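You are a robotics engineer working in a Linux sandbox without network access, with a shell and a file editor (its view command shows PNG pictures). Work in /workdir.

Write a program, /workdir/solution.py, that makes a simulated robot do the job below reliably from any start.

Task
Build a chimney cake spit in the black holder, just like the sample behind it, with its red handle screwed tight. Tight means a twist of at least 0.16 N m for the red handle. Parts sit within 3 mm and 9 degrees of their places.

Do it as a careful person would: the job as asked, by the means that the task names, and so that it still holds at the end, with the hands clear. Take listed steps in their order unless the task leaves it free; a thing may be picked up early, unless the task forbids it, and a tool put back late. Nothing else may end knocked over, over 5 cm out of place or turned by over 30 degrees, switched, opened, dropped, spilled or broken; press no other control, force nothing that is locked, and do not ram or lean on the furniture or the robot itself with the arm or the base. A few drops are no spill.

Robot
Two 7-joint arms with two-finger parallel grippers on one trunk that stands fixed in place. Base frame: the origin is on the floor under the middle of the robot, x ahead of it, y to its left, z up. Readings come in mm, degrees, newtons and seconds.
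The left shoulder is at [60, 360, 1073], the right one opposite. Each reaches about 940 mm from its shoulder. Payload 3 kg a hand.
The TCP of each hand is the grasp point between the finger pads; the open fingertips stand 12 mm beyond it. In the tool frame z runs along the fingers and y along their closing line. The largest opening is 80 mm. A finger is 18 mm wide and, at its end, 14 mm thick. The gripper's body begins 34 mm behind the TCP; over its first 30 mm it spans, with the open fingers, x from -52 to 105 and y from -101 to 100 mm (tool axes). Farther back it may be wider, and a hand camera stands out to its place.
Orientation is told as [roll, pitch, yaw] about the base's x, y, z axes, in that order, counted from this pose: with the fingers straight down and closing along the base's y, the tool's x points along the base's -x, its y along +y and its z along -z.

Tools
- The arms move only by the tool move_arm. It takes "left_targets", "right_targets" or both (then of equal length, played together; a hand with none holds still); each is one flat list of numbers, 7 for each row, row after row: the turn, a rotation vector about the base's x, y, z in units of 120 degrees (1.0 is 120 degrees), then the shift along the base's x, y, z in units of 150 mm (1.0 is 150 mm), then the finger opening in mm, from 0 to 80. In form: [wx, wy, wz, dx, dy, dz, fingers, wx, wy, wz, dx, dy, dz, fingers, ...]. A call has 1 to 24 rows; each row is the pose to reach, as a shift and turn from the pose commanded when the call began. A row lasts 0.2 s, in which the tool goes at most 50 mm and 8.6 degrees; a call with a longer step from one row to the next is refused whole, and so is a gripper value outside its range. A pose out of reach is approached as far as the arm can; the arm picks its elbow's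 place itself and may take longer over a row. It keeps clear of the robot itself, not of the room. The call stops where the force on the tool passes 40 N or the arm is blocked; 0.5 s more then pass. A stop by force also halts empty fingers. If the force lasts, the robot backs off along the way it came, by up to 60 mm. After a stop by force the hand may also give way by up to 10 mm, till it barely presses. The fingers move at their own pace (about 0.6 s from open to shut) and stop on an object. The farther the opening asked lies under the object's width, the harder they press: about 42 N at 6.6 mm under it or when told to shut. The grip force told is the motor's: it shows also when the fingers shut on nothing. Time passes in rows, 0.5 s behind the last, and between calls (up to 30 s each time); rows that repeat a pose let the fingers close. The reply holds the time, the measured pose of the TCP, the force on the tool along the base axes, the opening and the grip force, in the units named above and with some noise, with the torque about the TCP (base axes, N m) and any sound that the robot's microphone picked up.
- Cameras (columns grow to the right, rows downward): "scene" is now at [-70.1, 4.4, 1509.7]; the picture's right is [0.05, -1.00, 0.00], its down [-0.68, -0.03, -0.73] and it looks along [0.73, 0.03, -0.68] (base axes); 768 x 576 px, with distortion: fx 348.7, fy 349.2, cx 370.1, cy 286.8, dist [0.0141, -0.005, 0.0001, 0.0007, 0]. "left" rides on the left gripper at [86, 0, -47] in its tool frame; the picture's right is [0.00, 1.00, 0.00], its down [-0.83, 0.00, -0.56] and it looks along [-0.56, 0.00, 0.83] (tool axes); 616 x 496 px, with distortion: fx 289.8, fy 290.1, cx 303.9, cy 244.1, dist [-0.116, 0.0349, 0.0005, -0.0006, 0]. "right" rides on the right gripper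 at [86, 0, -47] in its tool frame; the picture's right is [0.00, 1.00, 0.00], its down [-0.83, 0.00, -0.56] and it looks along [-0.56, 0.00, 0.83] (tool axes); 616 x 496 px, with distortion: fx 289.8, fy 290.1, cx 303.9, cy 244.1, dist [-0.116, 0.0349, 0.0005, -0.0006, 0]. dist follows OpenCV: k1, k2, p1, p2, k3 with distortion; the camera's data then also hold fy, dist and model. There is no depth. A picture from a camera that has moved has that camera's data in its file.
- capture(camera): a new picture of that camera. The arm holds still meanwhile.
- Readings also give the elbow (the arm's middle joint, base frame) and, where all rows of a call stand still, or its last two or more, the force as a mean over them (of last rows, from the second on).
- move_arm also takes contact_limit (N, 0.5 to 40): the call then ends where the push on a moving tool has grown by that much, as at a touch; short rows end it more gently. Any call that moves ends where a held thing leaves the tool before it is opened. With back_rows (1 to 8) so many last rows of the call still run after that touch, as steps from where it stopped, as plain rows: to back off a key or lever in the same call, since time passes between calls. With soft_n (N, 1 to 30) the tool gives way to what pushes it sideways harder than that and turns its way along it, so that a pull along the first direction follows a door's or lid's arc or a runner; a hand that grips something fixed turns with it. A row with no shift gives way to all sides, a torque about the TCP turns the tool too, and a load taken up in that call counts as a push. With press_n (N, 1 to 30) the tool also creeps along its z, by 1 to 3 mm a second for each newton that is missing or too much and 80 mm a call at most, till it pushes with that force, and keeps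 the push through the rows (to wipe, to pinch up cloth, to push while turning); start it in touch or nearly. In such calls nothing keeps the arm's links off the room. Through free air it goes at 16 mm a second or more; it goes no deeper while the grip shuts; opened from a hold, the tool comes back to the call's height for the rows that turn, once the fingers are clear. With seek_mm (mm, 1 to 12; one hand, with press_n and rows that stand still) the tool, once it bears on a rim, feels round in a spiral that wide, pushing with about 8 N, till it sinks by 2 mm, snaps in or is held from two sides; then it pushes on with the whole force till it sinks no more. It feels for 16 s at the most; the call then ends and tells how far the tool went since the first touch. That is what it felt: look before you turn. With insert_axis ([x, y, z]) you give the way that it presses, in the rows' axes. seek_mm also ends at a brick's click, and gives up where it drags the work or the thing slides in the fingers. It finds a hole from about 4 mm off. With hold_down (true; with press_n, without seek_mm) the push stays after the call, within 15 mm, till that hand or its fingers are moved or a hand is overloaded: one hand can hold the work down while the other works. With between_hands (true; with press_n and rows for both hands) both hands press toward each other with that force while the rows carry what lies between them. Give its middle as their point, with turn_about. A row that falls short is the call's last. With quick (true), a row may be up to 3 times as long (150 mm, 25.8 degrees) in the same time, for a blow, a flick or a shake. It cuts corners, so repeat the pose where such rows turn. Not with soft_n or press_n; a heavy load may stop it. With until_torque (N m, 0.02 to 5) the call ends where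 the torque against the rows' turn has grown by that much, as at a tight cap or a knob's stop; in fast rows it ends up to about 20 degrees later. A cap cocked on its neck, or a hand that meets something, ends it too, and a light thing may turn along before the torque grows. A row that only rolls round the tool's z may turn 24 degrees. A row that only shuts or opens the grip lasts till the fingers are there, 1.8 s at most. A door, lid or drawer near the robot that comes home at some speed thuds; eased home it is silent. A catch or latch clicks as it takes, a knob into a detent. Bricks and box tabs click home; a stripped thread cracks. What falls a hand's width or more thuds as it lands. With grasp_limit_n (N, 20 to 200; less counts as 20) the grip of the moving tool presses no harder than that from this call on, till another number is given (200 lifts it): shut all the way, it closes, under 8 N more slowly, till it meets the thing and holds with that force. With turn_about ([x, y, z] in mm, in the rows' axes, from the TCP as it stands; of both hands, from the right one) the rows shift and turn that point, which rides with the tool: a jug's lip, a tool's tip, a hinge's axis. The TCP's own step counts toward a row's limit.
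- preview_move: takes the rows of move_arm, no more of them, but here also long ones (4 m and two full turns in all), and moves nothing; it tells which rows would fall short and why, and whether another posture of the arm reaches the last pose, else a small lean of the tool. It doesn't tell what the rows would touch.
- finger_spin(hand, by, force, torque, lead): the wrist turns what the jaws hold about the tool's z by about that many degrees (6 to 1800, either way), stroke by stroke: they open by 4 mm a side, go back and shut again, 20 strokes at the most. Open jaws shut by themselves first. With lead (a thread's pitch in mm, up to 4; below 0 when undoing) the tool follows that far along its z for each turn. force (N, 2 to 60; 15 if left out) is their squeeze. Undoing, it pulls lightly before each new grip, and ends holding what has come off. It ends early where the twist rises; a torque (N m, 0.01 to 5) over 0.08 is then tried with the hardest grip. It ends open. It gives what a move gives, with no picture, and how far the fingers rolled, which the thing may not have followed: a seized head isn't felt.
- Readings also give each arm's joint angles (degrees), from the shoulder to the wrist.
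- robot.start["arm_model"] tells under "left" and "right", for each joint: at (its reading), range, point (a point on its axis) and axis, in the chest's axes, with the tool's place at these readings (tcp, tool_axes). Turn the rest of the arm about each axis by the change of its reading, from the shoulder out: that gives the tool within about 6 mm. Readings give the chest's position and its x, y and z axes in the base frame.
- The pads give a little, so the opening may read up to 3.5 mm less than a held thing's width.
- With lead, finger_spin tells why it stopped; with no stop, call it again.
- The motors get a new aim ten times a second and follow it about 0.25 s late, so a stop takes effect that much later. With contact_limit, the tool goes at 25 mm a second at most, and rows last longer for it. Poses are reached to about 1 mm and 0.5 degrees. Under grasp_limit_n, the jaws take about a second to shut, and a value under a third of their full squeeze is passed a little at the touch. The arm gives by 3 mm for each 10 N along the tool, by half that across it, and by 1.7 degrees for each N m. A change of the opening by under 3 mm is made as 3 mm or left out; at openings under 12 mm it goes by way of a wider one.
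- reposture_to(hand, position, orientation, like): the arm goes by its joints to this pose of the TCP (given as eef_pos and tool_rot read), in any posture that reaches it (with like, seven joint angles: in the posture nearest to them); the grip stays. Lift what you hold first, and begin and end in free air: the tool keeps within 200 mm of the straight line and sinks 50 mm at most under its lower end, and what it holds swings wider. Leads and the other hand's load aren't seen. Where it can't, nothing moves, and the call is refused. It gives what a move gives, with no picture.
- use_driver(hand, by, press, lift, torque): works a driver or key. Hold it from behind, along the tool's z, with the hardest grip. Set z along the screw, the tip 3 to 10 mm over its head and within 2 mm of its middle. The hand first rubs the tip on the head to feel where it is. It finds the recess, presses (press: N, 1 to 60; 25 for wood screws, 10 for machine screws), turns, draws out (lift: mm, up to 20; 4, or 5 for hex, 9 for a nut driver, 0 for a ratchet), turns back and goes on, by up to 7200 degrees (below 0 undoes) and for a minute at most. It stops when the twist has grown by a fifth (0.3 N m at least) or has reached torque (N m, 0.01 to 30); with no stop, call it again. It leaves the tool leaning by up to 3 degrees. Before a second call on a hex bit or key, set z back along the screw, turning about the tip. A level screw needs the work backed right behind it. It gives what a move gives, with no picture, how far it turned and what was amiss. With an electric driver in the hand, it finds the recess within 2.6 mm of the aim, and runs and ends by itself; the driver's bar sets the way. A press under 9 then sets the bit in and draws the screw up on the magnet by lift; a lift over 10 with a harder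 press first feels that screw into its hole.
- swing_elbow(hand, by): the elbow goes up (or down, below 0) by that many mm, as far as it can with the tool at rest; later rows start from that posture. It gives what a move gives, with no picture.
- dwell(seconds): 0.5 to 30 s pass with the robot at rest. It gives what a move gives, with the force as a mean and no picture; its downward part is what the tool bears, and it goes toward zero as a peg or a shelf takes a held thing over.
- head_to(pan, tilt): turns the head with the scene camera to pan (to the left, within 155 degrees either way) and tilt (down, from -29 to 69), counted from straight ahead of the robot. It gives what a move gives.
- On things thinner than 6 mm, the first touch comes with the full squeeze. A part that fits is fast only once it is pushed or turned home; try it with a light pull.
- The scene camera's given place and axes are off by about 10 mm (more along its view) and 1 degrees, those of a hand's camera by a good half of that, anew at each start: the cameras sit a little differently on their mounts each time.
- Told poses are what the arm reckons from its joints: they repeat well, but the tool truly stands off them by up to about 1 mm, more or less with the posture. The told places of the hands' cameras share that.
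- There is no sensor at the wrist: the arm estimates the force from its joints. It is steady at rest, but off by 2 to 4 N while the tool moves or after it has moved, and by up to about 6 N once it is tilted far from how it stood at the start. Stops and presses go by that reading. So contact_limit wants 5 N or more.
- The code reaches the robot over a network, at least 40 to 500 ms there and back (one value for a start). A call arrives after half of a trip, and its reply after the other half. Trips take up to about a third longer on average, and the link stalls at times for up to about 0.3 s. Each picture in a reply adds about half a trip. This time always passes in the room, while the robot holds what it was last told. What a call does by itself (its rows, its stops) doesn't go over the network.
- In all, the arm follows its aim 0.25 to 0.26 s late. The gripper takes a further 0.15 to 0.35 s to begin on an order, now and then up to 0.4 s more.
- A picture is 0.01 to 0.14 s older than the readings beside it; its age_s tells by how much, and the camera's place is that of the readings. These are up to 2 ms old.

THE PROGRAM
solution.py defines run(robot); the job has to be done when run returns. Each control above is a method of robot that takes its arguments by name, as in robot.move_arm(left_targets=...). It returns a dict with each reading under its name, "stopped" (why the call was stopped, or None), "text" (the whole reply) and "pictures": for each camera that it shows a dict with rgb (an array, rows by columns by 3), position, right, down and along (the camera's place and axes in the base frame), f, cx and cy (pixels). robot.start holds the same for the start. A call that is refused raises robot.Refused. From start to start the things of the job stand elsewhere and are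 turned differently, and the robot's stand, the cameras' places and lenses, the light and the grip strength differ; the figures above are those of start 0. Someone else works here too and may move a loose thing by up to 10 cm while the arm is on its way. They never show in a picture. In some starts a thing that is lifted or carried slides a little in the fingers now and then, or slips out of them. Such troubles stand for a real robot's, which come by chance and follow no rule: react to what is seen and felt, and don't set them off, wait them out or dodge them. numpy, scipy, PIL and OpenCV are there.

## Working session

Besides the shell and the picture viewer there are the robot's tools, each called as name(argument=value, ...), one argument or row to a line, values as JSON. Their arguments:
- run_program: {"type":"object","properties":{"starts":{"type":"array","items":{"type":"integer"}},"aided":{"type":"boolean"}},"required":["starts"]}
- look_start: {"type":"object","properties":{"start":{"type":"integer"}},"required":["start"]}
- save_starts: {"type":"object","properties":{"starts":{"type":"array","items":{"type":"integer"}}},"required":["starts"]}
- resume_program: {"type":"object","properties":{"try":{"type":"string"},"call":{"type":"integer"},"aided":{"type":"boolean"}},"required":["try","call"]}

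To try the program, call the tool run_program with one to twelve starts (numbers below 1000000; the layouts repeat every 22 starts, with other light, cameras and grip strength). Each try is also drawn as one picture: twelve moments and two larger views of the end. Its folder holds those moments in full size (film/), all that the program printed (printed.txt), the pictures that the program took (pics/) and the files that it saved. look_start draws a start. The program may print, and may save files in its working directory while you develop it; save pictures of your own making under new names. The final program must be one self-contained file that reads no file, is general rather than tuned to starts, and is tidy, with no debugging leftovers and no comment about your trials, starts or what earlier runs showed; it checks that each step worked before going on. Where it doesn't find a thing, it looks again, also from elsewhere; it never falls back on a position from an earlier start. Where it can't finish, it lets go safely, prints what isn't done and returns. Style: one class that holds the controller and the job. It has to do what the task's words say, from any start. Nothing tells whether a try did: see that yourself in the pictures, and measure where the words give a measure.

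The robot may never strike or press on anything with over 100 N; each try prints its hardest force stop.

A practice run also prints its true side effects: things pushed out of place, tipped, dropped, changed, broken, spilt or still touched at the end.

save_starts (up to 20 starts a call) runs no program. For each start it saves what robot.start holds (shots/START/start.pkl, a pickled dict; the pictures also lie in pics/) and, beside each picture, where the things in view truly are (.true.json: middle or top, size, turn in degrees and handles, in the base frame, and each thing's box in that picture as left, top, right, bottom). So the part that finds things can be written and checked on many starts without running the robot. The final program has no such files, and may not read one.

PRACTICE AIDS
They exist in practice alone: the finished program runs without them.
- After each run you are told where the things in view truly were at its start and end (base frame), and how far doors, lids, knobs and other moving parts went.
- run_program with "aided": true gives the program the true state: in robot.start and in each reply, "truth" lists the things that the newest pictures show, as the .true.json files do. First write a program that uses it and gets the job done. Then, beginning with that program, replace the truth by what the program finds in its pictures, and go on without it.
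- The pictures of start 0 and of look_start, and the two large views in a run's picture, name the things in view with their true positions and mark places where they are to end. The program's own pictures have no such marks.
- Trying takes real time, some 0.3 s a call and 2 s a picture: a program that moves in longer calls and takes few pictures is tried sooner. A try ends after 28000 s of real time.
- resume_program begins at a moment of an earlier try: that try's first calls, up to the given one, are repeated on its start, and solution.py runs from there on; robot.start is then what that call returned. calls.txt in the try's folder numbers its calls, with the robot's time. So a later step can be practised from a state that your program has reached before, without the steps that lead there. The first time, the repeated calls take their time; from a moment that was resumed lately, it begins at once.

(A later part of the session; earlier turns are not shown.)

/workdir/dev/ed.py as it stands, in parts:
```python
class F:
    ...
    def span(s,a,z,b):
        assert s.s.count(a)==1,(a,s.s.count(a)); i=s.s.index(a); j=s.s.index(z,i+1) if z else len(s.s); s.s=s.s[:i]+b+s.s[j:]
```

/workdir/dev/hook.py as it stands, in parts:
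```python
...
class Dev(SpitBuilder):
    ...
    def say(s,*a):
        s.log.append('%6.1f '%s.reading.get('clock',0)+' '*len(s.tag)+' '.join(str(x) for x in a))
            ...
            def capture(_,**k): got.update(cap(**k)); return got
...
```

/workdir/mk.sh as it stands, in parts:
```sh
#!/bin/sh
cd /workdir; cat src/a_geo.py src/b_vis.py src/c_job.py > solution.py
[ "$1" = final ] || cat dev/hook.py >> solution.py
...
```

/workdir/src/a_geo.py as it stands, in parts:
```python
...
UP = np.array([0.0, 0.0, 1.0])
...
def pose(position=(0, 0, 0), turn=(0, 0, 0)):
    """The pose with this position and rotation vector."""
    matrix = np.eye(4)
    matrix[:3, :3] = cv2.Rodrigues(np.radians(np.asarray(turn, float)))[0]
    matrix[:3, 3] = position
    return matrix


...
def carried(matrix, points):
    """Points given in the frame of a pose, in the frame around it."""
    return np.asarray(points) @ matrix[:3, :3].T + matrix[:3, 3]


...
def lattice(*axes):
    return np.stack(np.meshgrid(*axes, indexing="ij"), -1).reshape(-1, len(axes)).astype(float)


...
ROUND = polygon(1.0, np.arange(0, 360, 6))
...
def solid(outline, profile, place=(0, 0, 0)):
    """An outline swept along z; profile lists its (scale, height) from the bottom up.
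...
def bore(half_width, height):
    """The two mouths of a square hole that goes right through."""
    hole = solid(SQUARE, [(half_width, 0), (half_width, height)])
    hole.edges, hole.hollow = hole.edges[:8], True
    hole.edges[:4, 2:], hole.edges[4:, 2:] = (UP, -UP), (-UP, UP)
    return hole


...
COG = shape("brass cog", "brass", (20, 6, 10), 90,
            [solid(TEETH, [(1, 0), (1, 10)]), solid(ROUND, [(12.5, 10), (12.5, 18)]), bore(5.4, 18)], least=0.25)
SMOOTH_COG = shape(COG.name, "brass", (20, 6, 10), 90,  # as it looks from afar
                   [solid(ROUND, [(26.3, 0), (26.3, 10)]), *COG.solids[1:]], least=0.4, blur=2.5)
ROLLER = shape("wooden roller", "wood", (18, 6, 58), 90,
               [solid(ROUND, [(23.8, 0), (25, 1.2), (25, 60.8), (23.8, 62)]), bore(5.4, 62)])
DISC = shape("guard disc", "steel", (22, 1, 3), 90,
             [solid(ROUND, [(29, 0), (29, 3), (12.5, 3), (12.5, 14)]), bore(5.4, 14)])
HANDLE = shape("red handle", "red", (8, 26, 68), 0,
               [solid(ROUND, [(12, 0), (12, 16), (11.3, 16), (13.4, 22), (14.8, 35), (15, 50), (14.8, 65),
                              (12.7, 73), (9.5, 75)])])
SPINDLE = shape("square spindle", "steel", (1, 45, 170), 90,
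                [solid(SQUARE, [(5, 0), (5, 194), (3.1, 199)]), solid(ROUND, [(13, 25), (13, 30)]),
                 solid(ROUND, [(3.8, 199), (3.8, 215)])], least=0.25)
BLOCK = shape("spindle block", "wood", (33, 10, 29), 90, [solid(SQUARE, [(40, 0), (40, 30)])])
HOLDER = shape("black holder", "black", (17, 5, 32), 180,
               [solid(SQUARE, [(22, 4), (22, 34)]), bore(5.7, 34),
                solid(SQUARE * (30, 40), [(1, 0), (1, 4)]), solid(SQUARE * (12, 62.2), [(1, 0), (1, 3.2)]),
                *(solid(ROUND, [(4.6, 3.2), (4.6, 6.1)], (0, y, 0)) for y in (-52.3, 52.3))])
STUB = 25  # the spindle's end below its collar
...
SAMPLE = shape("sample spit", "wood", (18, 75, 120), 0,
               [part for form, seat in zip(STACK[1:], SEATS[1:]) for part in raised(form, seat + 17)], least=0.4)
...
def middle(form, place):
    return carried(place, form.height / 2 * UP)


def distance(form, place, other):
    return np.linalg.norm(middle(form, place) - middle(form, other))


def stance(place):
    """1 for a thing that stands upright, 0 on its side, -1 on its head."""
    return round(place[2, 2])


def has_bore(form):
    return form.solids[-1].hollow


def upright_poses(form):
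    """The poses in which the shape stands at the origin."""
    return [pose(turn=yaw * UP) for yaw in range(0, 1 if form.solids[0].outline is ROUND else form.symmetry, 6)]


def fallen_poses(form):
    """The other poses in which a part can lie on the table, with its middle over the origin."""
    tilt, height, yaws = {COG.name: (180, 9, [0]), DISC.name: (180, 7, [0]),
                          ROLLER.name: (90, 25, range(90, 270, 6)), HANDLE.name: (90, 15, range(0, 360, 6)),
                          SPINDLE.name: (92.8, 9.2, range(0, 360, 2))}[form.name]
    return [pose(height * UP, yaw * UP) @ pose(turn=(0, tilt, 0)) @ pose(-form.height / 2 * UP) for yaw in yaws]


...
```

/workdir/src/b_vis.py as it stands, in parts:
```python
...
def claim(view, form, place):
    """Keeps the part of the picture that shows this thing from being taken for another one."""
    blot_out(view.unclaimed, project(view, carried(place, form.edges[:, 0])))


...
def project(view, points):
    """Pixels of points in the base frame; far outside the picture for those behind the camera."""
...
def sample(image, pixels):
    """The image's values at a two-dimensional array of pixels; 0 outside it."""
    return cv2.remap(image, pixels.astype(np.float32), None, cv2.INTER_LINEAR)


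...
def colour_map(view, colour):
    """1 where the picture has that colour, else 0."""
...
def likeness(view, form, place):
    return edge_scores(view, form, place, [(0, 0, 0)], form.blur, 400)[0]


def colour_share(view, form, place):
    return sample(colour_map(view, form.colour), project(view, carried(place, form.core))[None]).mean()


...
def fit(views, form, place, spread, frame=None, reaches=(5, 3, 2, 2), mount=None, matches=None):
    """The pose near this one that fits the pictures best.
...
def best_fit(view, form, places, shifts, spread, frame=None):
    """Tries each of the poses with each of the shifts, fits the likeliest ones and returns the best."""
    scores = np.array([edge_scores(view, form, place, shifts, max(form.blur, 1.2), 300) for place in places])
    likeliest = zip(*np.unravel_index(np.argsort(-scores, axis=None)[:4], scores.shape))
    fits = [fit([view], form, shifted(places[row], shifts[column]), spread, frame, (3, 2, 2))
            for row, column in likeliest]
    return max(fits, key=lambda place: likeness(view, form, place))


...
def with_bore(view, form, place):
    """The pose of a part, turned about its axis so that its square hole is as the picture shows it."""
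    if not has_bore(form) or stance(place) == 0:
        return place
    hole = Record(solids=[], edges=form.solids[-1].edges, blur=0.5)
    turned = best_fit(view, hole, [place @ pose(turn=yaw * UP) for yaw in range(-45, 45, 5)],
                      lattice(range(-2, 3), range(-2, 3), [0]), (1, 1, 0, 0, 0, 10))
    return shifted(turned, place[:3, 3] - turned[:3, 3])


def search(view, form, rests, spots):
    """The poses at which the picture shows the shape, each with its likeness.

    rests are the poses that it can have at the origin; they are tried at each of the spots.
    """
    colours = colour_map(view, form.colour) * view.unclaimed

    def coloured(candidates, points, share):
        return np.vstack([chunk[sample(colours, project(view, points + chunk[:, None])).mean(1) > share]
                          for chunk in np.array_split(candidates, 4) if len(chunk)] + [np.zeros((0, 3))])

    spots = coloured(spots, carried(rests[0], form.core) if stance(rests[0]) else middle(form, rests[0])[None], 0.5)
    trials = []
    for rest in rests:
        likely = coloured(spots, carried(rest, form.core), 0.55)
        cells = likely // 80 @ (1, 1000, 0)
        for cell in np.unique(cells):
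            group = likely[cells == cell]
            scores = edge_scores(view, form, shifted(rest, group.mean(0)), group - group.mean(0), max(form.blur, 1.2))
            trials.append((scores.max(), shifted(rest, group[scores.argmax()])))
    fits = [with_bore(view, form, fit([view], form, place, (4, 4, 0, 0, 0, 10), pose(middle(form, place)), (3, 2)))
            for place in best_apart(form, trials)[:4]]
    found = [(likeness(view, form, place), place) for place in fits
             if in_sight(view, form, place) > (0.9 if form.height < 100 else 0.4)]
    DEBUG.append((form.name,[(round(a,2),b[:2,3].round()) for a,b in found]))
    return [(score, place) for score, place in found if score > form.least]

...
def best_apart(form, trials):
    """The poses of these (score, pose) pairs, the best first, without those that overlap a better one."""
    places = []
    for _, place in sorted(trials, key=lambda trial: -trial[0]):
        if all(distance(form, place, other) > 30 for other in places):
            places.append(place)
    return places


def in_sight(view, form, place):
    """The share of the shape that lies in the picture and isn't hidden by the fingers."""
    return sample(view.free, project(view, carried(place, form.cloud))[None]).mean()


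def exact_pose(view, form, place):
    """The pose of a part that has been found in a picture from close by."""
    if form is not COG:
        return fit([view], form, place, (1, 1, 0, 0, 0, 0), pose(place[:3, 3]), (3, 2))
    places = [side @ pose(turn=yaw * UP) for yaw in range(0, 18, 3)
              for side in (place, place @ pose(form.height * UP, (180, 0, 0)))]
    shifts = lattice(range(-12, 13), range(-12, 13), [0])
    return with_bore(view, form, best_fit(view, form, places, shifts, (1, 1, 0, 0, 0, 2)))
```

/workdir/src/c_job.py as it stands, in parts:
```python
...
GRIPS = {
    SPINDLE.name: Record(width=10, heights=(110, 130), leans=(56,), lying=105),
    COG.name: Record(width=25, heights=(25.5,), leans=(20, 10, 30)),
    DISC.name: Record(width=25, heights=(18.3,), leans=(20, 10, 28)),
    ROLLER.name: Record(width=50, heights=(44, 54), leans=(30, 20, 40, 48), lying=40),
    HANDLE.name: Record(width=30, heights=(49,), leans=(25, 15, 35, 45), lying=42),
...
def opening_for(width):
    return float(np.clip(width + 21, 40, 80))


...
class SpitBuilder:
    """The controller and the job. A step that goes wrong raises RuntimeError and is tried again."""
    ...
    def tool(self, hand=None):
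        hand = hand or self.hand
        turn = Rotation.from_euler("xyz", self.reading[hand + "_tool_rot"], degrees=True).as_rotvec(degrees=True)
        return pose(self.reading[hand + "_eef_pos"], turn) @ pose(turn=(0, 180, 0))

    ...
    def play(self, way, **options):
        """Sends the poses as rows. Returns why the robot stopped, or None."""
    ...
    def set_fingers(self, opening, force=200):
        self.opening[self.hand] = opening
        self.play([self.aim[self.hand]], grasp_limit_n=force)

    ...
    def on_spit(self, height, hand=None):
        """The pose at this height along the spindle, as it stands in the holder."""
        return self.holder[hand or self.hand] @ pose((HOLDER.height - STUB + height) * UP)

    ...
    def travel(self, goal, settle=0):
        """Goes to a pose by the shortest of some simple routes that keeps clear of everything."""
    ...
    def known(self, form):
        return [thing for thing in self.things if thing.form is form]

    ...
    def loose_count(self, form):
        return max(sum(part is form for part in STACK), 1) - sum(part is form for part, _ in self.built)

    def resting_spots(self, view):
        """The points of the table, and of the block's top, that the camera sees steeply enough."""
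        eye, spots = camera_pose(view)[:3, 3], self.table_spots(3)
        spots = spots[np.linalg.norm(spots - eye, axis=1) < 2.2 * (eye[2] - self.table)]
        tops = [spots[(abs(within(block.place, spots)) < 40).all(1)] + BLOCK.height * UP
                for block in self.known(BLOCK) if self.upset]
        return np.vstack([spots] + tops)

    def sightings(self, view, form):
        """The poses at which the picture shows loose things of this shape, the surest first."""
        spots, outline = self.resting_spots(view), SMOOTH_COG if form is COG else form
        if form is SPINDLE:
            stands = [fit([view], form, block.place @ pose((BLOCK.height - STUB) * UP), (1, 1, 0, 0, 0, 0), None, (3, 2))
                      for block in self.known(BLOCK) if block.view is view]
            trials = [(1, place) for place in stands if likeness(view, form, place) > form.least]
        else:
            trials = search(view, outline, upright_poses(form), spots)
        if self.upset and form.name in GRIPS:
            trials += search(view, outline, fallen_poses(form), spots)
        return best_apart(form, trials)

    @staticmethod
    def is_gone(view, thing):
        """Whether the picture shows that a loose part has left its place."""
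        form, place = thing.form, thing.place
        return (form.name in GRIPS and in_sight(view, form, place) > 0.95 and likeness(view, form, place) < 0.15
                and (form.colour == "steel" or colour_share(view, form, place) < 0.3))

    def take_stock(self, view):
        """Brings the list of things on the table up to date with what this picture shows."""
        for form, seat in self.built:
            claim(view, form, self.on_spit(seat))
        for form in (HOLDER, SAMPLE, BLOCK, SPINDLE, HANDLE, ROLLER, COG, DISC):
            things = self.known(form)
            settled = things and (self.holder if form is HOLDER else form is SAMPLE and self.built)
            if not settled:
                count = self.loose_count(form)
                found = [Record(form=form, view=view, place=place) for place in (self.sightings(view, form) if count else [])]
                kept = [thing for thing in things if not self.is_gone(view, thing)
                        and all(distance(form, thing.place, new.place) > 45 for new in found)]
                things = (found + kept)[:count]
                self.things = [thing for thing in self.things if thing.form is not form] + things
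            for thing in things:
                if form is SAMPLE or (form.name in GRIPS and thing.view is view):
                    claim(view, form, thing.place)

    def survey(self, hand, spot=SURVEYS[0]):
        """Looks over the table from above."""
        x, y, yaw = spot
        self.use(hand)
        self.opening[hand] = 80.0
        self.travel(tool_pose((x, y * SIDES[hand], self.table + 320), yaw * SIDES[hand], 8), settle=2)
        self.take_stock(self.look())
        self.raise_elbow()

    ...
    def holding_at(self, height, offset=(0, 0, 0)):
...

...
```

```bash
        lookouts = [(hand, spot) for spots in (SURVEYS[:2], SURVEYS[2:]) for hand in hands for spot in spots]
        while not result:
            if not lookouts:
                raise RuntimeError(f"no {what.name} is to be seen within reach")
            self.survey(*lookouts.pop(0))
            result = wanted()
        return result

    def calibrate(self, attempt):
        """Measures the holder, and the place of the hand's camera, from several sides."""
        hand, holder, views = self.hand, self.known(HOLDER)[0], []
        self.mount[hand][:] = 0
        for away, yaw, lean in ((260, 0, 0), (160, 50, 0), (120, -20, 25), (130, 10, 45), (160, -70, 0)):
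            target = holder.place[:3, 3] + (30 + 0.5 * lean) * UP
            self.travel(self.viewpoint(target, away + 15 * attempt, (yaw - 12 * attempt) * SIDES[hand], lean), settle=3)
            views.append(self.look())
        place = fit(views, HOLDER, holder.place, (10, 10, 10, 0, 0, 5), reaches=(20, 3, 2, 2), mount=self.mount[hand],
                    matches=[loose_match(view, HOLDER, holder.place) for view in views])
        if min(likeness(view, HOLDER, place) for view in views) < 0.25:
            raise RuntimeError("the pictures of the holder do not agree")
        self.holder[hand] = holder.place = place
        self.table = np.mean([place[2, 3] for place in self.holder.values()])
        self.survey(hand)
        return True

    def close_look(self, thing):
        """A thing that the hand stands over, measured exactly; None if it is no longer as it was."""
        view, form = self.look(), thing.form
        self.forget(thing)
        self.take_stock(view)
        for now in self.known(form):
            if now.view is view and distance(form, now.place, thing.place) < 15:
                place = exact_pose(view, form, now.place)
                alike = [place @ pose(turn=yaw * UP) for yaw in range(0, 360, form.symmetry or 1)]
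                now.place = min(alike, key=lambda trial: np.linalg.norm(trial - thing.place))
                if np.linalg.norm(difference(thing.place, now.place)[1]) < 12:
                    return now
        return None

    def sense_grip(self):
        """Looks whether the part has slid or tipped in the fingers, and takes that into account."""
        held, form, tool, view = self.held, self.held.form, self.tool(), self.look()
        if not self.is_holding():
            raise RuntimeError(f"the {form.name} has left the fingers")
        expected = tool @ held.in_tool
        slides = lattice(np.arange(-10, 11), np.arange(-36, 13)) @ [np.cross(tool[:3, 1], UP), UP]
        tipped = [tool @ pose(turn=(0, tip, 0)) @ held.in_tool for tip in np.arange(-24, 25, 1.5)]
        trials = [fit([view], form, expected, (0.3, 0.3, 0.3, 0.3, 0, 0.3), tool, (4, 3, 2)),
                  best_fit(view, form, [expected], slides, (2, 0.3, 2, 0.3, 0, 0.3), tool),
                  best_fit(view, form, tipped, slides, (2, 0.3, 2, 0.3, 3, 0.3), tool)]
        DEBUG.append([likeness(view, form, trial) for trial in trials])
        best = np.argmax([likeness(view, form, trial) - doubt for trial, doubt in zip(trials, (0, 0.08, 0.16))])
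        if best > 0 or distance(form, trials[0], expected) > 2.5:
            held.in_tool = between_pads(np.linalg.inv(tool) @ trials[best])

    def lift_over(self, form, height):
        """Looks for a part at this height on the spit. Returns how far over it the part is, or None."""
        expected, outline = self.on_spit(height), SMOOTH_COG if form is COG else form
        target = expected[:3, 3] + min(form.height / 2, 60) * UP
        self.opening[self.hand] = 80.0
        for aside in (0, 35, -35):
            self.travel(self.viewpoint(target, 190, outward(self.hand, expected) + aside, 25), settle=2)
            view = self.look()
            place = best_fit(view, outline, [expected], np.outer(np.arange(-4, 9, 0.5), UP), (0.7, 0.7, 3, 0, 0, 0))
            DEBUG.append((likeness(view, outline, place), colour_share(view, form, place)))
            if likeness(view, outline, place) > 0.35 and (form.colour == "steel" or colour_share(view, form, place) > 0.6):
                return place[2, 3] - expected[2, 3]
        return None

    # --- planning

    def strain(self, hand, tools, width, cloud):
        """The cost of these poses: it grows as they come near things or near the ends of the arm's ranges."""
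        reach = min(spare_reach(hand, tool) for tool in tools)
        twist = wrapped(SIDES[hand] * (yaw_of(tools[0]) - outward(hand, tools[0])) + 45) - 45
        if reach < 0 or not -190 < twist < 100:
            return np.inf
        room = min(self.clearance(tool, opening_for(width), cloud) for tool in tools)
        if room < 4:
            return np.inf
        return 120 / room + 40 / (reach + 10) + (twist / 70) ** 2

    @staticmethod
    def approach(thing, grasp):
        """The poses that lead to a grasp: where the part is looked at, and where the last straight way begins."""
        if stance(thing.place) == 0:
            return shifted(grasp, 100 * UP), shifted(grasp, 50 * UP)
        if thing.form is SPINDLE:
            ahead = heading(yaw_of(grasp))
            return tool_pose(grasp[:3, 3] - 80 * ahead + 30 * UP, yaw_of(grasp), 28), shifted(grasp, -40 * ahead)
        return shifted(grasp, 60 * UP - 60 * grasp[:3, 2]), shifted(grasp, 50 * UP)

    def grips(self, thing):
        """The ways to hold a thing for the spit, the best first: lists of the tool's poses in its frame."""
        spec = GRIPS[thing.form.name]
        if stance(thing.place) < 0:
            return []
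        if stance(thing.place) > 0:
            yaws = np.arange(0, 360, 90 if thing.form is SPINDLE else 10)
            return [[tool_pose(height * UP, yaw, lean) for yaw in yaws]
                    for height, lean in itertools.product(spec.heights, spec.leans)]
        point = within(thing.place, self.grasp_point(thing, spec.lying))
        return [[tool_pose(point, bearing(-thing.place[2, :3]), lean)] for lean in (56, 48)]

    def grasp_point(self, thing, height):
        """That point of a fallen part's axis, raised so far that the fingertips stay off the table."""
        return np.maximum(carried(thing.place, height * UP), (-np.inf, -np.inf, self.table + 18))

    def rescue_grips(self, thing):
        """Further ways to hold a fallen part: the tool's pose in its frame, and the width between the pads."""
        form, length = thing.form, thing.form.height
        if stance(thing.place) < 0:
            holds = [(0, yaw, 57) for yaw in range(0, 360, 18)]
        else:
            holds = [(share * length, yaw, GRIPS[form.name].width) for share in (0.5, 0.3, 0.75) for yaw in (0, 180)]
            holds += [(length / 2, yaw, length) for yaw in (90, 270) if length < 78]
        leans = (0, 15, 28) if stance(thing.place) < 0 else (0, 15, 28, -15, -28, -42)
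        return [(np.linalg.inv(thing.place) @ tool_pose(self.grasp_point(thing, height), yaw_of(thing.place) + yaw, lean),
                 width) for height, yaw, width in holds for lean in leans]

    def pick_cost(self, hand, thing, grip, width, cloud):
        grasp = thing.place @ grip
        if self.headroom(grasp) < 5:
            return np.inf
        return self.strain(hand, [grasp, *self.approach(thing, grasp)], width, cloud)

    def place_cost(self, hand, form, seat, grip, cloud):
        """The cost of holding a part so over the spit, and at the end of its way down."""
        width = GRIPS[form.name].width
        over = self.on_spit((STUB if form is SPINDLE else SPINDLE.height) + 35, hand) @ grip
        low = self.on_spit(seat, hand) @ grip
        twist = wrapped(yaw_of(over) - outward(hand, over))
        if abs(twist) > 70:
            return np.inf
        if form is SPINDLE or seat + grip[2, 3] > SPINDLE.height - 22:
            return self.strain(hand, [over, low], width, cloud) + (twist / 35) ** 2
        guided = self.strain(hand, [over, tool_pose(low[:3, 3], yaw_of(low), GUIDE_LEAN)], width, cloud)
        return min(guided, 20 + self.strain(hand, [over], width, cloud)) + (twist / 35) ** 2

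    def plan(self, things, seat):
        """Chooses the thing, the hand, the grip and the part's turn on the spit. None if nothing will do."""
        best = None
        for thing, hand in itertools.product(things, SIDES):
            form, width = thing.form, GRIPS[thing.form.name].width
            around, beside = self.obstacles(thing), self.obstacles(thing, spit=False)
            for rank, grips in enumerate(self.grips(thing)):
                for grip in grips:
                    cost = self.pick_cost(hand, thing, grip, width, around) + 0.5 * rank + 0.5 * (hand != self.hand)
                    for turn in range(0, 360, form.symmetry or 20):
                        if cost < (best.cost - 2.5 if best else np.inf):
                            total = cost + self.place_cost(hand, form, seat, pose(turn=turn * UP) @ grip, beside)
                            if total < (best.cost if best else np.inf):
                                best = Record(cost=total, thing=thing, hand=hand, grip=grip, width=width, turn=turn,
                                              aside=None)
        return best

    def plan_rescue(self, things):
        """Plans to take up a fallen part just as it lies. None if nothing will do.

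        A part on its side is to be laid down again where, and how, the hand can take it for the spit.
        """
        plans = []
        for thing in (thing for thing in things if stance(thing.place) < 1):
            cloud = self.obstacles(thing)
            for hand, (grip, width) in itertools.product(SIDES, self.rescue_grips(thing)):
                off_middle = abs(grip[2, 3] - thing.form.height / 2)
                cost = self.pick_cost(hand, thing, grip, width, cloud) + width / 10 + off_middle / 10
                plans.append(Record(cost=cost, thing=thing, hand=hand, grip=grip, width=width, turn=0, aside=None))
        for plan in sorted((plan for plan in plans if plan.cost < np.inf), key=lambda plan: plan.cost):
            if stance(plan.thing.place) < 0:
                return plan
            plan.aside = self.place_aside(plan)
            if plan.aside is not None:
                return plan
        return None

    def place_aside(self, plan):
        """The best free pose on the table for a part that lies on its side, or None."""
        thing, form, cloud = plan.thing, plan.thing.form, self.obstacles(plan.thing)
        centre, best, best_cost = middle(form, thing.place), None, np.inf
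        level = self.table + middle(form, fallen_poses(form)[0])[2]
        for x, y, turn in lattice((620, 670, 720), np.arange(120, 400, 65) * SIDES[plan.hand], range(0, 360, 30)):
            aside = Record(form=form, place=pose((x, y, level), turn * UP) @ shifted(thing.place, -centre))
            axis = carried(aside.place, np.outer(np.linspace(0, form.height, 8), UP))
            if axis[:, 0].min() > 565 and np.linalg.norm(axis[:, None] - cloud, axis=2).min() > 45:
                cost = (self.pick_cost(plan.hand, aside, plan.grip, plan.width, cloud)
                        + self.pick_cost(plan.hand, aside, self.grips(aside)[0][0], GRIPS[form.name].width, cloud))
                if cost < best_cost:
                    best, best_cost = aside.place, cost
        return best

    # --- handling

    def is_holding(self):
        return self.held is not None and abs(self.gap() - self.held.width) < 5

    def grasp(self, thing, plan):
        """Goes the last way to a thing and shuts the fingers. Returns whether they hold it; if not, they back off."""
        near = self.aim[self.hand]
        if self.feel(thing.place @ plan.grip) < 2:
            self.set_fingers(0)
            in_tool = np.linalg.inv(self.tool()) @ thing.place
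            self.held = Record(form=thing.form, in_tool=between_pads(in_tool) if plan.aside is None else in_tool,
                               width=plan.width, home=thing.place, engaged=False,
                               target=self.on_spit(0) @ pose(turn=plan.turn * UP))
        if not self.is_holding():
            self.held = None
            self.set_fingers(opening_for(plan.width))
            self.move(near, step=25)
        return self.held is not None

    def take(self, plan):
        """Takes the planned thing up. Returns False if it has been moved meanwhile."""
        self.use(plan.hand)
        self.opening[self.hand] = opening = opening_for(plan.width)
        self.travel(self.approach(plan.thing, plan.thing.place @ plan.grip)[0], settle=3)
        thing = self.close_look(plan.thing)
        if thing is None or self.clearance(thing.place @ plan.grip, opening, self.obstacles(thing)) < 2:
            return False
        hover, near = self.approach(thing, thing.place @ plan.grip)
        self.move(near, step=25, settle=1)
        if not self.grasp(thing, plan):
            self.move(hover, step=25, settle=2)
            self.close_look(thing)
            return False
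        self.forget(thing)
        self.move(shifted(self.aim[self.hand], 55 * UP), step=10)
        return True

    def hand_over(self):
        """Passes a part that was taken up on its head to the other hand, which takes it by its hub."""
        giver, given, form, side = self.hand, self.held, self.held.form, SIDES[self.hand]
        taker, spec = next(hand for hand in SIDES if hand != giver), GRIPS[form.name]
        yaw = bearing(-given.in_tool[0, :3]) + 90 * side  # the two pairs of fingers cross
        place = pose(MEETING + self.table * UP, (90 * side, 0, 0)) @ pose(turn=(45 * side - yaw) * UP)
        spit = self.on_spit(0, taker)
        plan = Record(grip=tool_pose(spec.heights[0] * UP, yaw, spec.leans[0]), width=spec.width, aside=None,
                      turn=90 * round((outward(taker, spit) - yaw_of(spit) - yaw) / 90))
        self.travel(place @ np.linalg.inv(given.in_tool))
        self.hand, self.held, self.opening[taker] = taker, None, opening_for(spec.width)
        try:
            self.travel(place @ pose(70 * UP) @ plan.grip, settle=3)
            shifts = lattice(*[np.arange(-15, 16, 1.5)] * 3)
            place = best_fit(self.look(), form, [place], shifts, (2, 2, 2, 2, 2, 2))
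            self.move(place @ pose(25 * UP) @ plan.grip, step=15, settle=1)
            self.grasp(Record(form=form, place=place), plan)
        finally:
            taken = self.held
            if taken:
                taken.home = given.home @ pose(form.height * UP, (180, 0, 0))
                self.hand, self.held = giver, None
                self.set_fingers(80)
            self.move(self.aim[self.hand] @ pose(-80 * UP), step=20)
            self.use(taker if taken else giver)
            self.held = taken or given
        if not taken:
            raise RuntimeError(f"the other hand did not get the {form.name}")

    def pick(self, form, seat):
        """Gets such a part from the table into the hand, held as the spit needs it."""
        self.survey(self.hand)
        for _ in range(5):
            plan = self.look_around(lambda: self.plan(self.known(form), seat) or self.plan_rescue(self.known(form)), form)
            if not self.take(plan):
                continue
            if stance(plan.thing.place) < 0:
                self.hand_over()
            if plan.aside is None:
                return
            self.set_down(plan.aside)
        raise RuntimeError(f"the {form.name} could not be taken up")

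    def release(self):
        """Lets go and backs off."""
        self.set_fingers(opening_for(self.held.width))
        self.held = None
        tool = self.aim[self.hand]
        back = 50 * np.clip(lean_of(tool) / 20, 0, 1) * heading(yaw_of(tool))
        self.move(tool_pose(tool[:3, 3] + 45 * UP - back, yaw_of(tool), min(lean_of(tool), 38)), step=15)

    def set_down(self, place):
        """Puts the held part down at that pose."""
        tool = place @ np.linalg.inv(self.held.in_tool)
        self.travel(shifted(tool, 50 * UP), settle=2)
        self.feel(tool, step=3)
        self.things.append(Record(form=self.held.form, view=None, place=place))
        self.set_fingers(opening_for(self.held.width))
        self.held = None
        self.move(shifted(tool, 55 * UP), step=15)

    def holding_at(self, height, offset=(0, 0, 0)):
        """The tool's pose that puts the held part at this height over its target."""
        return shifted(self.held.target @ pose(height * UP), offset) @ np.linalg.inv(self.held.in_tool)

    def engage(self, rim, pitch):
        """Brings the held part over its counterpart and feels for the way in, on a grid of that pitch.

        rim is the part's height when the two just touch. Returns the offset at which it went in.
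        """
        self.travel(self.holding_at(rim + 35), settle=3)
        ahead, unsure = heading(yaw_of(self.aim[self.hand])), True
        grid = sorted(lattice(range(-4, 5), range(-3, 4)), key=lambda cell: np.hypot(cell[0], 1.4 * cell[1]))
        for count, cell in enumerate(grid[:33], 1):
            offset = pitch * (cell[0] * ahead + cell[1] * np.cross(UP, ahead))
            if unsure:
                self.sense_grip()
                self.move(self.holding_at(rim + 20, offset), step=15)
                if self.feel(self.holding_at(rim + 3, offset), step=3, limit=7) > 1:
                    self.move(self.holding_at(rim + 35, offset), step=15, settle=3)
                    continue
            self.move_exactly(self.holding_at(rim + 3, offset))
            left = self.feel(self.holding_at(rim - 6, offset), step=1, limit=6)
            if left < 2:
                self.held.engaged = True
                return offset
            unsure = count % 7 == 0 or left > 8
            self.move(self.holding_at(rim + (30 if unsure else 3), offset), step=15, settle=3 * unsure)
        raise RuntimeError(f"the {self.held.form.name} did not go on")

    def pass_taper(self, seat, offset):
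        """Lowers the engaged part onto the square, turning it to and fro where its hole catches."""
        held, target = self.held, self.held.target
        height = max(SPINDLE.height - 22 - np.linalg.inv(held.in_tool)[2, 3], seat)
        for twist in (0, 10, -10, 20, -20, 30, -30, 40, -40):
            held.target = target @ pose(turn=twist * UP)
            goal = self.holding_at(height, offset)
            if twist:
                self.move(shifted(self.aim[self.hand], 5 * UP))
                self.move(shifted(goal, (self.aim[self.hand][2, 3] - goal[2, 3]) * UP), turn_step=4)
            if height + self.feel(goal, step=3) < TAPER - 4:
                return
        raise RuntimeError(f"the {held.form.name} does not pass the taper")

    def guide_down(self, seat):
        """Leads the threaded part down to its seat, or as far as there is room for the hand."""
        form, tool = self.held.form, self.aim[self.hand]
        part = tool @ self.held.in_tool
        way = part[2, 3] - self.on_spit(seat)[2, 3]
        if way < 3:
            return
        # The spindle keeps the part level while the lightly shut pads swivel on it.
        top = max(tool[2, 3] - part[2, 3] - form.height, -5)
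        pivot = pose(within(tool, tool[:3, 3] - (top + 13) / 2 * UP))
        self.move(tool @ pivot @ pose(turn=(0, lean_of(tool) - GUIDE_LEAN, 0)) @ np.linalg.inv(pivot),
                  turn_step=3, grasp_limit_n=20)
        low, cloud = self.aim[self.hand], self.obstacles(spit=False)
        for _ in range(int(way)):
            lower = shifted(low, -UP)
            if self.headroom(lower) < 3 or self.clearance(lower, opening_for(self.held.width), cloud) < 6:
                break
            low = lower
        for limit in (8, 14, 20):
            if self.feel(low, limit=limit) < 12:
                break

    def put_on(self, seat):
        """Takes the held part to its place and lets go of it."""
        if self.held.form is SPINDLE:
            self.feel(self.holding_at(seat - 1, self.engage(STUB, 0.9)), step=3)
        elif self.held.form is HANDLE:
            self.feel(self.holding_at(seat + 4, self.engage(SPINDLE.height, 3.0)), step=1, limit=6)
        else:
            self.pass_taper(seat, (0, 0, 0) if self.held.engaged else self.engage(SPINDLE.height, 2.0))
            self.guide_down(seat)
        self.release()

    def take_off_taper(self, form, seat):
        """Looks whether such a part is caught on the spindle's taper. If so takes hold of it and returns True."""
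        lift = self.lift_over(form, TAPER) if has_bore(form) else None
        self.unchecked = []
        if lift is None:
            return False
        thing = Record(form=form, view=None, place=self.on_spit(TAPER + lift))
        spec = GRIPS[form.name]
        grip = tool_pose(spec.heights[0] * UP, outward(self.hand, thing.place) - yaw_of(thing.place), spec.leans[0])
        hover, near = self.approach(thing, thing.place @ grip)
        self.unchecked, self.opening[self.hand] = [(form, TAPER)], opening_for(spec.width)
        self.travel(near, settle=1)
        if not self.grasp(thing, Record(grip=grip, width=spec.width, turn=0, aside=None)):
            raise RuntimeError(f"the {form.name} is caught on the taper")
        self.held.engaged = True
        return True

    def let_go_safely(self):
        """Frees the hand without dropping anything."""
        if not self.is_holding():
            self.held = None
            self.set_fingers(max(self.opening[self.hand], 55))
            self.robot.dwell(seconds=3)  # what has fallen comes to rest
        elif self.held.engaged:
            self.release()
        else:
            self.move(shifted(self.aim[self.hand], 15 * UP), step=10)
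            if self.held.form is SPINDLE and stance(self.held.home) > 0:
                self.held.target = self.held.home
                self.put_on(0)
            else:
                self.set_down(self.held.home)

    def roll(self, angle, turn_step=20, sink=0.0, **options):
        """Turns the hand about its fingers' direction. Returns why it stopped, or None."""
        start, count = self.aim[self.hand], int(abs(angle) / turn_step) + 1
        way = [start @ pose(share * sink * UP, share * angle * UP) for share in np.arange(1, count + 1) / count]
        return self.play(way, **options)

    def stroke(self, over, begin, angle, force, **options):
        """Grips the handle with the hand rolled to begin, and turns it. Returns whether the twist stopped that."""
        self.set_fingers(opening_for(GRIPS[HANDLE.name].width))
        self.roll(wrapped(yaw_of(self.aim[self.hand]) - yaw_of(over)) + begin)
        self.move(over @ pose(turn=begin * UP), settle=1)
        self.set_fingers(0, force)
        if abs(self.gap() - GRIPS[HANDLE.name].width) > 5:
            raise RuntimeError("the handle is not between the fingers")
        stopped = self.roll(angle, **options)
        if stopped and "torque" not in stopped:
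            raise RuntimeError(stopped)
        return bool(stopped)

    # --- the job

    def persist(self, step, failure, attempts=3):
        """Calls step(attempt) until it tells that it is done, and frees the hand after each setback."""
        troubled = False
        for attempt in range(attempts):
            try:
                if troubled:
                    self.let_go_safely()
                troubled = False
                if step(attempt):
                    return
            except (RuntimeError, self.robot.Refused) as setback:
                print(f"Setback: {setback}")
                troubled, self.upset = True, bool(self.holder)
        raise RuntimeError(failure)

    def find_holder(self, attempt):
        for hand in SIDES:
            self.survey(hand, SURVEYS[attempt])
        return self.look_around(lambda: self.known(HOLDER), HOLDER)

    def install(self, form, seat, attempt):
        """Returns True if the part is seen in its place; else makes an attempt to get it there."""
        if attempt and self.lift_over(form, seat) is not None:
            self.built.append((form, seat))
            self.unchecked = []
            return True
        if not (attempt and self.take_off_taper(form, seat)):
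            self.pick(form, seat)
        try:
            self.put_on(seat)
        finally:
            self.unchecked = [(form, seat)] + [(form, TAPER)] * has_bore(form)
        return False

    def screw(self, attempt):
        """Turns the handle home from above, stroke by stroke. Returns whether it is tight and down on the stack."""
        seat = SEATS[-1]
        point, yaw = self.on_spit(seat + 53)[:3, 3], outward(self.hand, self.on_spit(0))
        over, leaning = tool_pose(point, yaw, 1.5), tool_pose(point, yaw, 25)
        self.opening[self.hand] = opening = opening_for(GRIPS[HANDLE.name].width)
        self.travel(leaning @ pose(-65 * UP))
        self.move(leaning, over, step=20)
        tight = False
        try:
            for count in range(14):
                low = shifted(over, -min(0.5 * count + 2 * attempt, 4) * UP)
                tight = (self.stroke(low, -90, 170, 25, sink=0.5, until_torque=0.25)
                         and self.stroke(low, -20, 40, 36, turn_step=2, until_torque=0.4))
                if tight:
                    self.roll(-6, turn_step=2)  # takes the spindle back to the middle of its play in the holder
                    break
        finally:
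            self.set_fingers(opening)
            self.move(over, leaning, leaning @ pose(-65 * UP), step=20)
        lift = self.lift_over(HANDLE, seat)
        return tight and lift is not None and lift < 2.5

    def build(self):
        self.use("right")
        self.persist(self.find_holder, "the black holder was not found")
        for hand in ("right", "left"):
            self.use(hand)
            self.persist(self.calibrate, "the black holder could not be measured")
        for form, seat in [(SPINDLE, 0), *zip(STACK, SEATS)]:
            self.persist(partial(self.install, form, seat), f"the {form.name} could not be put in its place", 9)
        self.persist(self.screw, "the red handle could not be screwed home")
        self.tight = True
        self.park()

    def run(self):
        try:
            self.build()
        except (RuntimeError, self.robot.Refused) as failure:
            missing = [form.name for form in (SPINDLE, *STACK)][len(self.built):] + ["tightening"] * (not self.tight)
            print(f"Stopped: {failure}. Not done: {', '.join(missing) or 'parking the hand'}.")
            with suppress(RuntimeError, self.robot.Refused):
                self.let_go_safely()
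                self.park()


def run(robot):
    SpitBuilder(robot).run()
''')
    f('''        self.hand = None  # the hand at work''','''        self.tight = False
        self.hand = None  # the hand at work''')
    f('''    def viewpoint(self, target, distance, yaw, lean):''','''    def viewpoint(self, target, away, yaw, lean):''')
    f('(0, 0, distance + extra)','(0, 0, away + extra)')
with F('src/a_geo.py') as f:
    f('''from types import''','''from contextlib import suppress
from functools import partial
from types import''')
with F('dev/hook.py') as f:
    f("short(r),'slide'","short(DEBUG[-1]),'slide'")
    f("'  ->' if is_upright(r.thing.place) else","'  ->' if stance(r.thing.place)>0 else")
    f("name=='height_over_seat': s.say('  -> seat' if r is not None else '!! not on spit'","name=='lift_over': s.say('  -> seat' if r is not None else ' not on spit'")
    f("height_over_seat plan plan_aside","lift_over plan plan_rescue")
    f("turn_over","hand_over take_off_taper grasp stroke")
    f("if r else ['!! no plan']","if r else ['no plan']")
    f("s.say('!! ERROR',str(e)[:200],'in','>'.join(t.split(',')[0][:22] for t in s.tag))","s.say('!! ERROR',str(e).split('; the comm')[0].split('hand): ')[-1][:120],'in',s.tag[0].split(',')[0],'>'.join(t.split(':')[0] for t in s.tag[1:]))")
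    f("t.form.name[:4],t.place[:2,3].round().astype(int))","t.form.name.split()[-1][:4]+'_ ^'[stance(t.place)].strip(),middle(t.form,t.place)[:2].round().astype(int))")
    f("d.say('!! after',[(t['name'][:5],t['centre'],t['tilt']) for t in d.truth if t['tilt']])","d.say('!! GAVE UP',[(t['name'][:5],t['centre'],t['tilt']) for t in d.truth if t['tilt']])")
    f("""    print('\\n'.join([' '.join(l.split())[:200] if 'CRASH' not in l else l for l in d.log if '!!' in l][:12]))""","""    L=[' '.join(l.replace('!!','').split())[:170] if 'CRASH' not in l else l for l in d.log if '!!' in l]
    print('\\n'.join(L if len(L)<11 else L[:8]+['...']+L[-2:]))""")
    f("s.say('!! pecked' if r.any()","s.say('!! pecked' if np.linalg.norm(r)>1")
E
./mk.sh
cat > dev/t8.py <<'E'
# replay take_stock on stored shots: python3 dev/t8.py [-u] runs...
exec(open('dev/lib.py').read())
import collections
P=collections.defaultdict(list);N=collections.defaultdict(list);T=[];E=collections.defaultdict(list)
for run in [a for a in sys.argv[1:] if a[0]!='-']:
    b=SpitBuilder.__new__(SpitBuilder); b.things=[]; b.upset='-u' in sys.argv
    for i,x in enumerate(load(run)):
        tag=x['tag'][-1].split(':')
        if tag[0] not in('survey','close_look') or (b.upset and i<13): continue
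        v=vw(x); eye=camera_pose(v)[:3,3]; b.hand=x['hand']; b.holder=x['holder']; b.table=x['table']; b.built=[(FORMS[n],z) for n,z in x['built']]
        DEBUG.clear(); t=time.time(); b.take_stock(v); T.append(time.time()-t)
        for f in (COG,DISC,ROLLER,HANDLE,SPINDLE):
            D=[d[1] for d in DEBUG if d[0]==f.name]
            tr=[t for t in x['truth'] if t['name']==f.name and t['foot_top_z'][0]<747 and t['tilt']<10]
            if f is SPINDLE: D=[[]]+D; tr=[]
            if not D: continue
            for t in tr:
                p=pose([*t['centre'][:2],740],t['yaw']*UP)
                if np.linalg.norm(p[:3,3]-eye)>2.15*(eye[2]-740): continue
                if in_sight(v,f,p)>.93: P[f.name].append((max([a for a,c in D[0] if np.linalg.norm(c-p[:2,3])<8]+[0]),run,i))
                for r in b.known(f):
                    if tag[-1]==f.name and distance(f,r.place,p)<12 and np.linalg.norm(p[:3,3]-eye)<230:
                        r=exact_pose(v,f,r.place); E[f.name].append((distance(f,r,p),abs(wrapped(bearing(r[:,0])-t['yaw'],90))*(f.symmetry>0),1-stance(r)))
            for k,F in enumerate(D):
              for a,c in F:
                if k or all(np.linalg.norm(c-t['centre'][:2])>8 for t in tr): N[f.name].append((a,run,i,('F' if k else '')+str(c.astype(int))))
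fm=lambda L:' '.join('%.2f(%s#%d%s)'%(l[0],l[1].replace('_start','s'),l[2],l[3] if len(l)>3 else '') for l in L)
print('t',np.mean(T),np.max(T))
for k in {*P,*N}: print(k,len(P[k]),'med %.2f'%np.median([p[0] for p in P[k]] or [0]),'maxerr',np.max(E[k] or [[0,0]],0),'\n  POS',fm(sorted(P[k])[:5]),'\n  NEG',fm(sorted(N[k],key=lambda n:-n[0])[:4]))
E
python3 dev/t8.py 022_start0 022_start4 022_start6 022_start9 021_start8 > /tmp/a & python3 dev/t8.py -u 022_start0 022_start6 022_start9 > /tmp/b; wait; cat /tmp/a /tmp/b
```

```text
t 1.497884959130738 3.960545778274536
brass cog 30 med 0.70 maxerr [1.05 1.46 0.  ] 
  POS 0.57(022s6#18) 0.60(021s8#18) 0.61(021s8#17) 0.63(022s0#18) 0.63(022s4#1) 
  NEG 0.50(022s4#0[1036  139]) 0.49(022s4#1[1048  182]) 0.49(022s6#1[975  95]) 0.48(022s6#7[975  94])
wooden roller 83 med 0.84 maxerr [2.73 0.7  0.  ] 
  POS 0.65(022s4#22) 0.69(022s0#1) 0.69(022s0#7) 0.69(022s0#17) 0.69(022s9#26) 
  NEG 0.42(022s4#41[593 378]) 0.36(022s0#7[848 -96]) 0.34(022s0#1[849 -96]) 0.34(022s4#7[ 822 -140])
red handle 80 med 0.76 maxerr [1.16 0.   0.  ] 
  POS 0.63(021s8#34) 0.67(022s0#43) 0.72(022s0#38) 0.73(021s8#1) 0.73(021s8#13) 
  NEG 0.21(022s6#34[ 639 -280]) 0.19(022s6#35[ 637 -282]) 0.12(022s0#43[ 682 -240]) 0.12(022s9#14[ 740 -322])
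guard disc 197 med 0.80 maxerr [2.79 0.65 0.  ] 
  POS 0.58(022s0#1) 0.58(022s0#7) 0.60(022s9#21) 0.60(022s9#25) 0.61(022s9#29) 
  NEG 0.51(022s4#17[955 169]) 0.43(022s4#7[955 171]) 0.42(022s4#50[1045  132]) 0.39(022s4#25[1047  133])
t 4.2423545210449785 26.455108404159546
brass cog 9 med 0.70 maxerr [1.13 1.38 0.  ] 
  POS 0.57(022s6#18) 0.63(022s0#18) 0.68(022s9#18) 0.70(022s0#17) 0.70(022s9#17) 
  NEG 0.85(022s0#13F[673 129]) 0.83(022s9#13F[705 116]) 0.81(022s0#17F[672 121]) 0.80(022s6#13F[680  19])
red handle 16 med 0.78 maxerr [0.94 0.   0.  ] 
  POS 0.67(022s0#43) 0.72(022s0#38) 0.73(022s6#35) 0.74(022s0#34) 0.74(022s6#34) 
  NEG 0.55(022s9#17F[ 803 -291]) 0.53(022s9#39F[ 803 -292]) 0.50(022s6#17F[ 679 -355]) 0.46(022s0#21F[ 690 -290])
wooden roller 38 med 0.83 maxerr [1.54 0.7  0.  ] 
  POS 0.69(022s0#17) 0.69(022s9#26) 0.70(022s0#21) 0.71(022s0#22) 0.75(022s6#22) 
  NEG 0.54(022s6#21F[773 314]) 0.53(022s0#13F[840 235]) 0.53(022s6#13F[774 314]) 0.53(022s6#13F[874 159])
guard disc 42 med 0.72 maxerr [1.51 0.65 0.  ] 
  POS 0.60(022s9#21) 0.60(022s9#25) 0.61(022s9#29) 0.62(022s0#17) 0.64(022s9#13) 
  NEG 0.86(022s6#13F[616 251]) 0.86(022s6#25F[616 251]) 0.85(022s6#21F[616 251]) 0.78(022s6#17F[ 686 -193])
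square spindle 0 med 0.00 maxerr [0 0] 
  POS  
  NEG 0.46(022s0#13F[1174 -315]) 0.44(022s9#14F[ 902 -228]) 0.41(022s0#13F[1132 -296]) 0.41(022s0#13F[ 543 -247])
```

```bash
cd /workdir && python3 - <<'E'
exec(open('dev/ed.py').read())
with F('src/a_geo.py') as f:
    f("(23.8, 62)]), bore(5.4, 62)])","(23.8, 62)]), bore(5.4, 62)], least=0.55)")
    f("solid(ROUND, [(3.8, 199), (3.8, 215)])], least=0.25)","solid(ROUND, [(3.8, 199), (3.8, 215)])])")
    f("bore(5.4, 18)], least=0.25)","bore(5.4, 18)])")
    f('''def upright_poses(''','''def bore_of(form):
    return Record(solids=[], edges=form.solids[-1].edges, blur=0.5)


def upright_poses(''')
with F('src/b_vis.py') as f:
    f('''    hole = Record(solids=[], edges=form.solids[-1].edges, blur=0.5)
    turned = best_fit(view, hole,''','''    turned = best_fit(view, bore_of(form),''')
    f.span('    fits = [with_bore(view, form, fit(',None,'''    places = []
    for _, place in sorted(trials, key=lambda trial: -trial[0]):
        if len(places) < 4 and all(distance(form, place, other) > 30 for other in places):
            place = fit([view], form, place, (4, 4, 0, 0, 0, 10), pose(middle(form, place)), (3, 2))
            places.append(with_bore(view, form, place))
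    places = [place for place in places if in_sight(view, form, place) > (0.9 if form.height < 100 else 0.4)]
    DEBUG.append((form.name,[(round(likeness(view, form, b),2),middle(form,b)[:2].round()) for b in places]))
    return [place for place in places if likeness(view, form, place) > form.least]

DEBUG=[]

def evidence(view, form, place):
    """The likeness, with special weight on the square hole: its place tells which way up a part is."""
    shows_bore = has_bore(form) and stance(place) != 0
    return likeness(view, form, place) + likeness(view, bore_of(form) if shows_bore else form, place)


def in_sight(view, form, place):
    """The share of the shape that lies in the picture and isn't hidden by the fingers."""
    return covered(view, view.free, carried(place, form.cloud))


def exact_pose(view, form, place):
    """The pose of a part that has been found in a picture from close by."""
    if form.height > 20:
        return fit([view], form, place, (1, 1, 0, 0, 0, 0), pose(place[:3, 3]), (3, 2))
    shifts = lattice(range(-14, 15), range(-14, 15), [0])
    fits = [best_fit(view, form, [side @ pose(turn=yaw * UP) for yaw in range(0, 18, 3)], shifts, (1, 1, 0, 0, 0, 2))
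            for side in (place, turned_over(form, place))]
    return max((with_bore(view, form, trial) for trial in fits), key=partial(evidence, view, form))
''')
    f('''def colour_share(view, form, place):
    return sample(colour_map(view, form.colour), project(view, carried(place, form.core))[None]).mean()''','''def covered(view, mask, points):
    """The share of the points whose pixels are set in the mask."""
    return sample(mask, project(view, points)[None]).mean()


def colour_share(view, form, place):
    return covered(view, colour_map(view, form.colour), carried(place, form.core))''')
    f("key=lambda place: likeness(view, form, place))","key=partial(likeness, view, form))")
with F('src/a_geo.py') as f:
    f('''def has_bore(''','''def turned_over(form, place):
    return place @ pose(form.height * UP, (180, 0, 0))


def has_bore(''')
with F('src/c_job.py') as f:
    f('given.home @ pose(form.height * UP, (180, 0, 0))','turned_over(form, given.home)')
    f.span('    def sightings(','    @staticmethod','''    def sightings(self, view, form):
        """The loose things of this shape that the picture shows."""
        spots, outline, count = self.resting_spots(view), SMOOTH_COG if form is COG else form, self.loose_count(form)
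        if count == 0:
            return []
        if form is SPINDLE:
            stands = [block.place @ pose((BLOCK.height - STUB) * UP) for block in self.known(BLOCK) if block.view is view]
            stands = [fit([view], form, place, (1, 1, 0, 0, 0, 0), reaches=(3, 2)) for place in stands]
            places = [place for place in stands if likeness(view, form, place) > 0.25]
        else:
            places = search(view, outline, upright_poses(form), spots)
        if self.upset and form.name in GRIPS and not (form is SPINDLE and places):
            places += search(view, outline, fallen_poses(form), spots)
        things = []
        for place in sorted(places, key=partial(evidence, view, outline), reverse=True):
            if not things or (len(things) < count and covered(view, view.unclaimed, carried(place, form.core)) > 0.6):
                things.append(Record(form=form, view=view, place=place))
                if form is SAMPLE or form.name in GRIPS:
                    claim(view, form, place)
        return things

''')
    f.span('''        for form, seat in self.built:
            claim(''','    def survey(','''        fixed = ([HOLDER] if self.holder else []) + ([SAMPLE] if self.built and self.known(SAMPLE) else [])
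        for form, seat in self.built:
            claim(view, form, self.on_spit(seat))
        for form in (HOLDER, SAMPLE, BLOCK, SPINDLE, HANDLE, ROLLER, COG, DISC):
            if not any(form is other for other in fixed):
                found = self.sightings(view, form)
                kept = [thing for thing in self.known(form) if not self.is_gone(view, thing)
                        and all(distance(form, thing.place, new.place) > 45 for new in found)]
                self.things = [thing for thing in self.things if thing.form is not form]
                self.things += (found + kept)[:self.loose_count(form)]
            if form is SAMPLE and self.known(form):
                claim(view, form, self.known(form)[0].place)

''')
with F('dev/hook.py') as f:
    f("def run(robot):","""DROP=''
_engage=Dev.engage
def engage(s,rim,pitch):
    k=len(s.built)
    if str(k) in DROP and k not in s.__dict__.setdefault('dropped',[]):
        s.dropped.append(k); rng=np.random.default_rng(int(abs(s.held.home[:2,3].sum())*1000))
        ways=[]; s.play=lambda w,**o: ways.append(w)
        a=s.aim[s.hand]
        try: SpitBuilder.travel(s,s.holding_at(rim+35))
        except RuntimeError: pass
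        del s.play; s.aim[s.hand]=a
        w=ways[0]; n=int(len(w)*rng.uniform(*FRAC))+1; s.play(w[:n]); s.set_fingers(opening_for(s.held.width)); r=s.robot.dwell(seconds=4)
        T=s.robot.capture(camera='scene').get('truth',[])
        s.say('!! FORCED',s.held.form.name,s.tool()[:3,3].round(),[([int(c) for c in t['centre']],t['tilt']) for t in T if t['name']==s.held.form.name or t['tilt']>3])
        e=RuntimeError('forced'); e.seen=1; raise e
    return _engage(s,rim,pitch)
Dev.engage=engage
FRAC=(0,1)
def run(robot):""")
E
python3 dev/t8.py -u 022_start0 022_start6 | grep -v POS; sed -i "s/^DROP=.*/DROP='123456'/" dev/hook.py; ./mk.sh
```

```text
t 2.4416974120669894 5.900211811065674
brass cog 6 med 0.72 maxerr [1.05 1.46 0.  ] 
  NEG 0.85(022s0#13F[673 129]) 0.81(022s0#17F[672 121]) 0.80(022s6#13F[680  19]) 0.80(022s6#17F[679  11])
red handle 12 med 0.77 maxerr [0.73 0.   0.  ] 
  NEG 0.50(022s6#17F[ 658 -324]) 0.46(022s0#21F[ 662 -265]) 0.46(022s0#37F[ 662 -265]) 0.44(022s0#42F[ 662 -265])
guard disc 26 med 0.73 maxerr [1.21 0.31 0.  ] 
  NEG 0.86(022s6#13F[616 251]) 0.86(022s6#25F[616 251]) 0.85(022s6#21F[616 251]) 0.78(022s6#17F[ 686 -193])
wooden roller 25 med 0.83 maxerr [1.54 0.69 0.  ] 
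  NEG 0.54(022s6#21F[747 297]) 0.53(022s0#13F[810 228]) 0.53(022s6#13F[748 297]) 0.53(022s6#13F[843 159])
```

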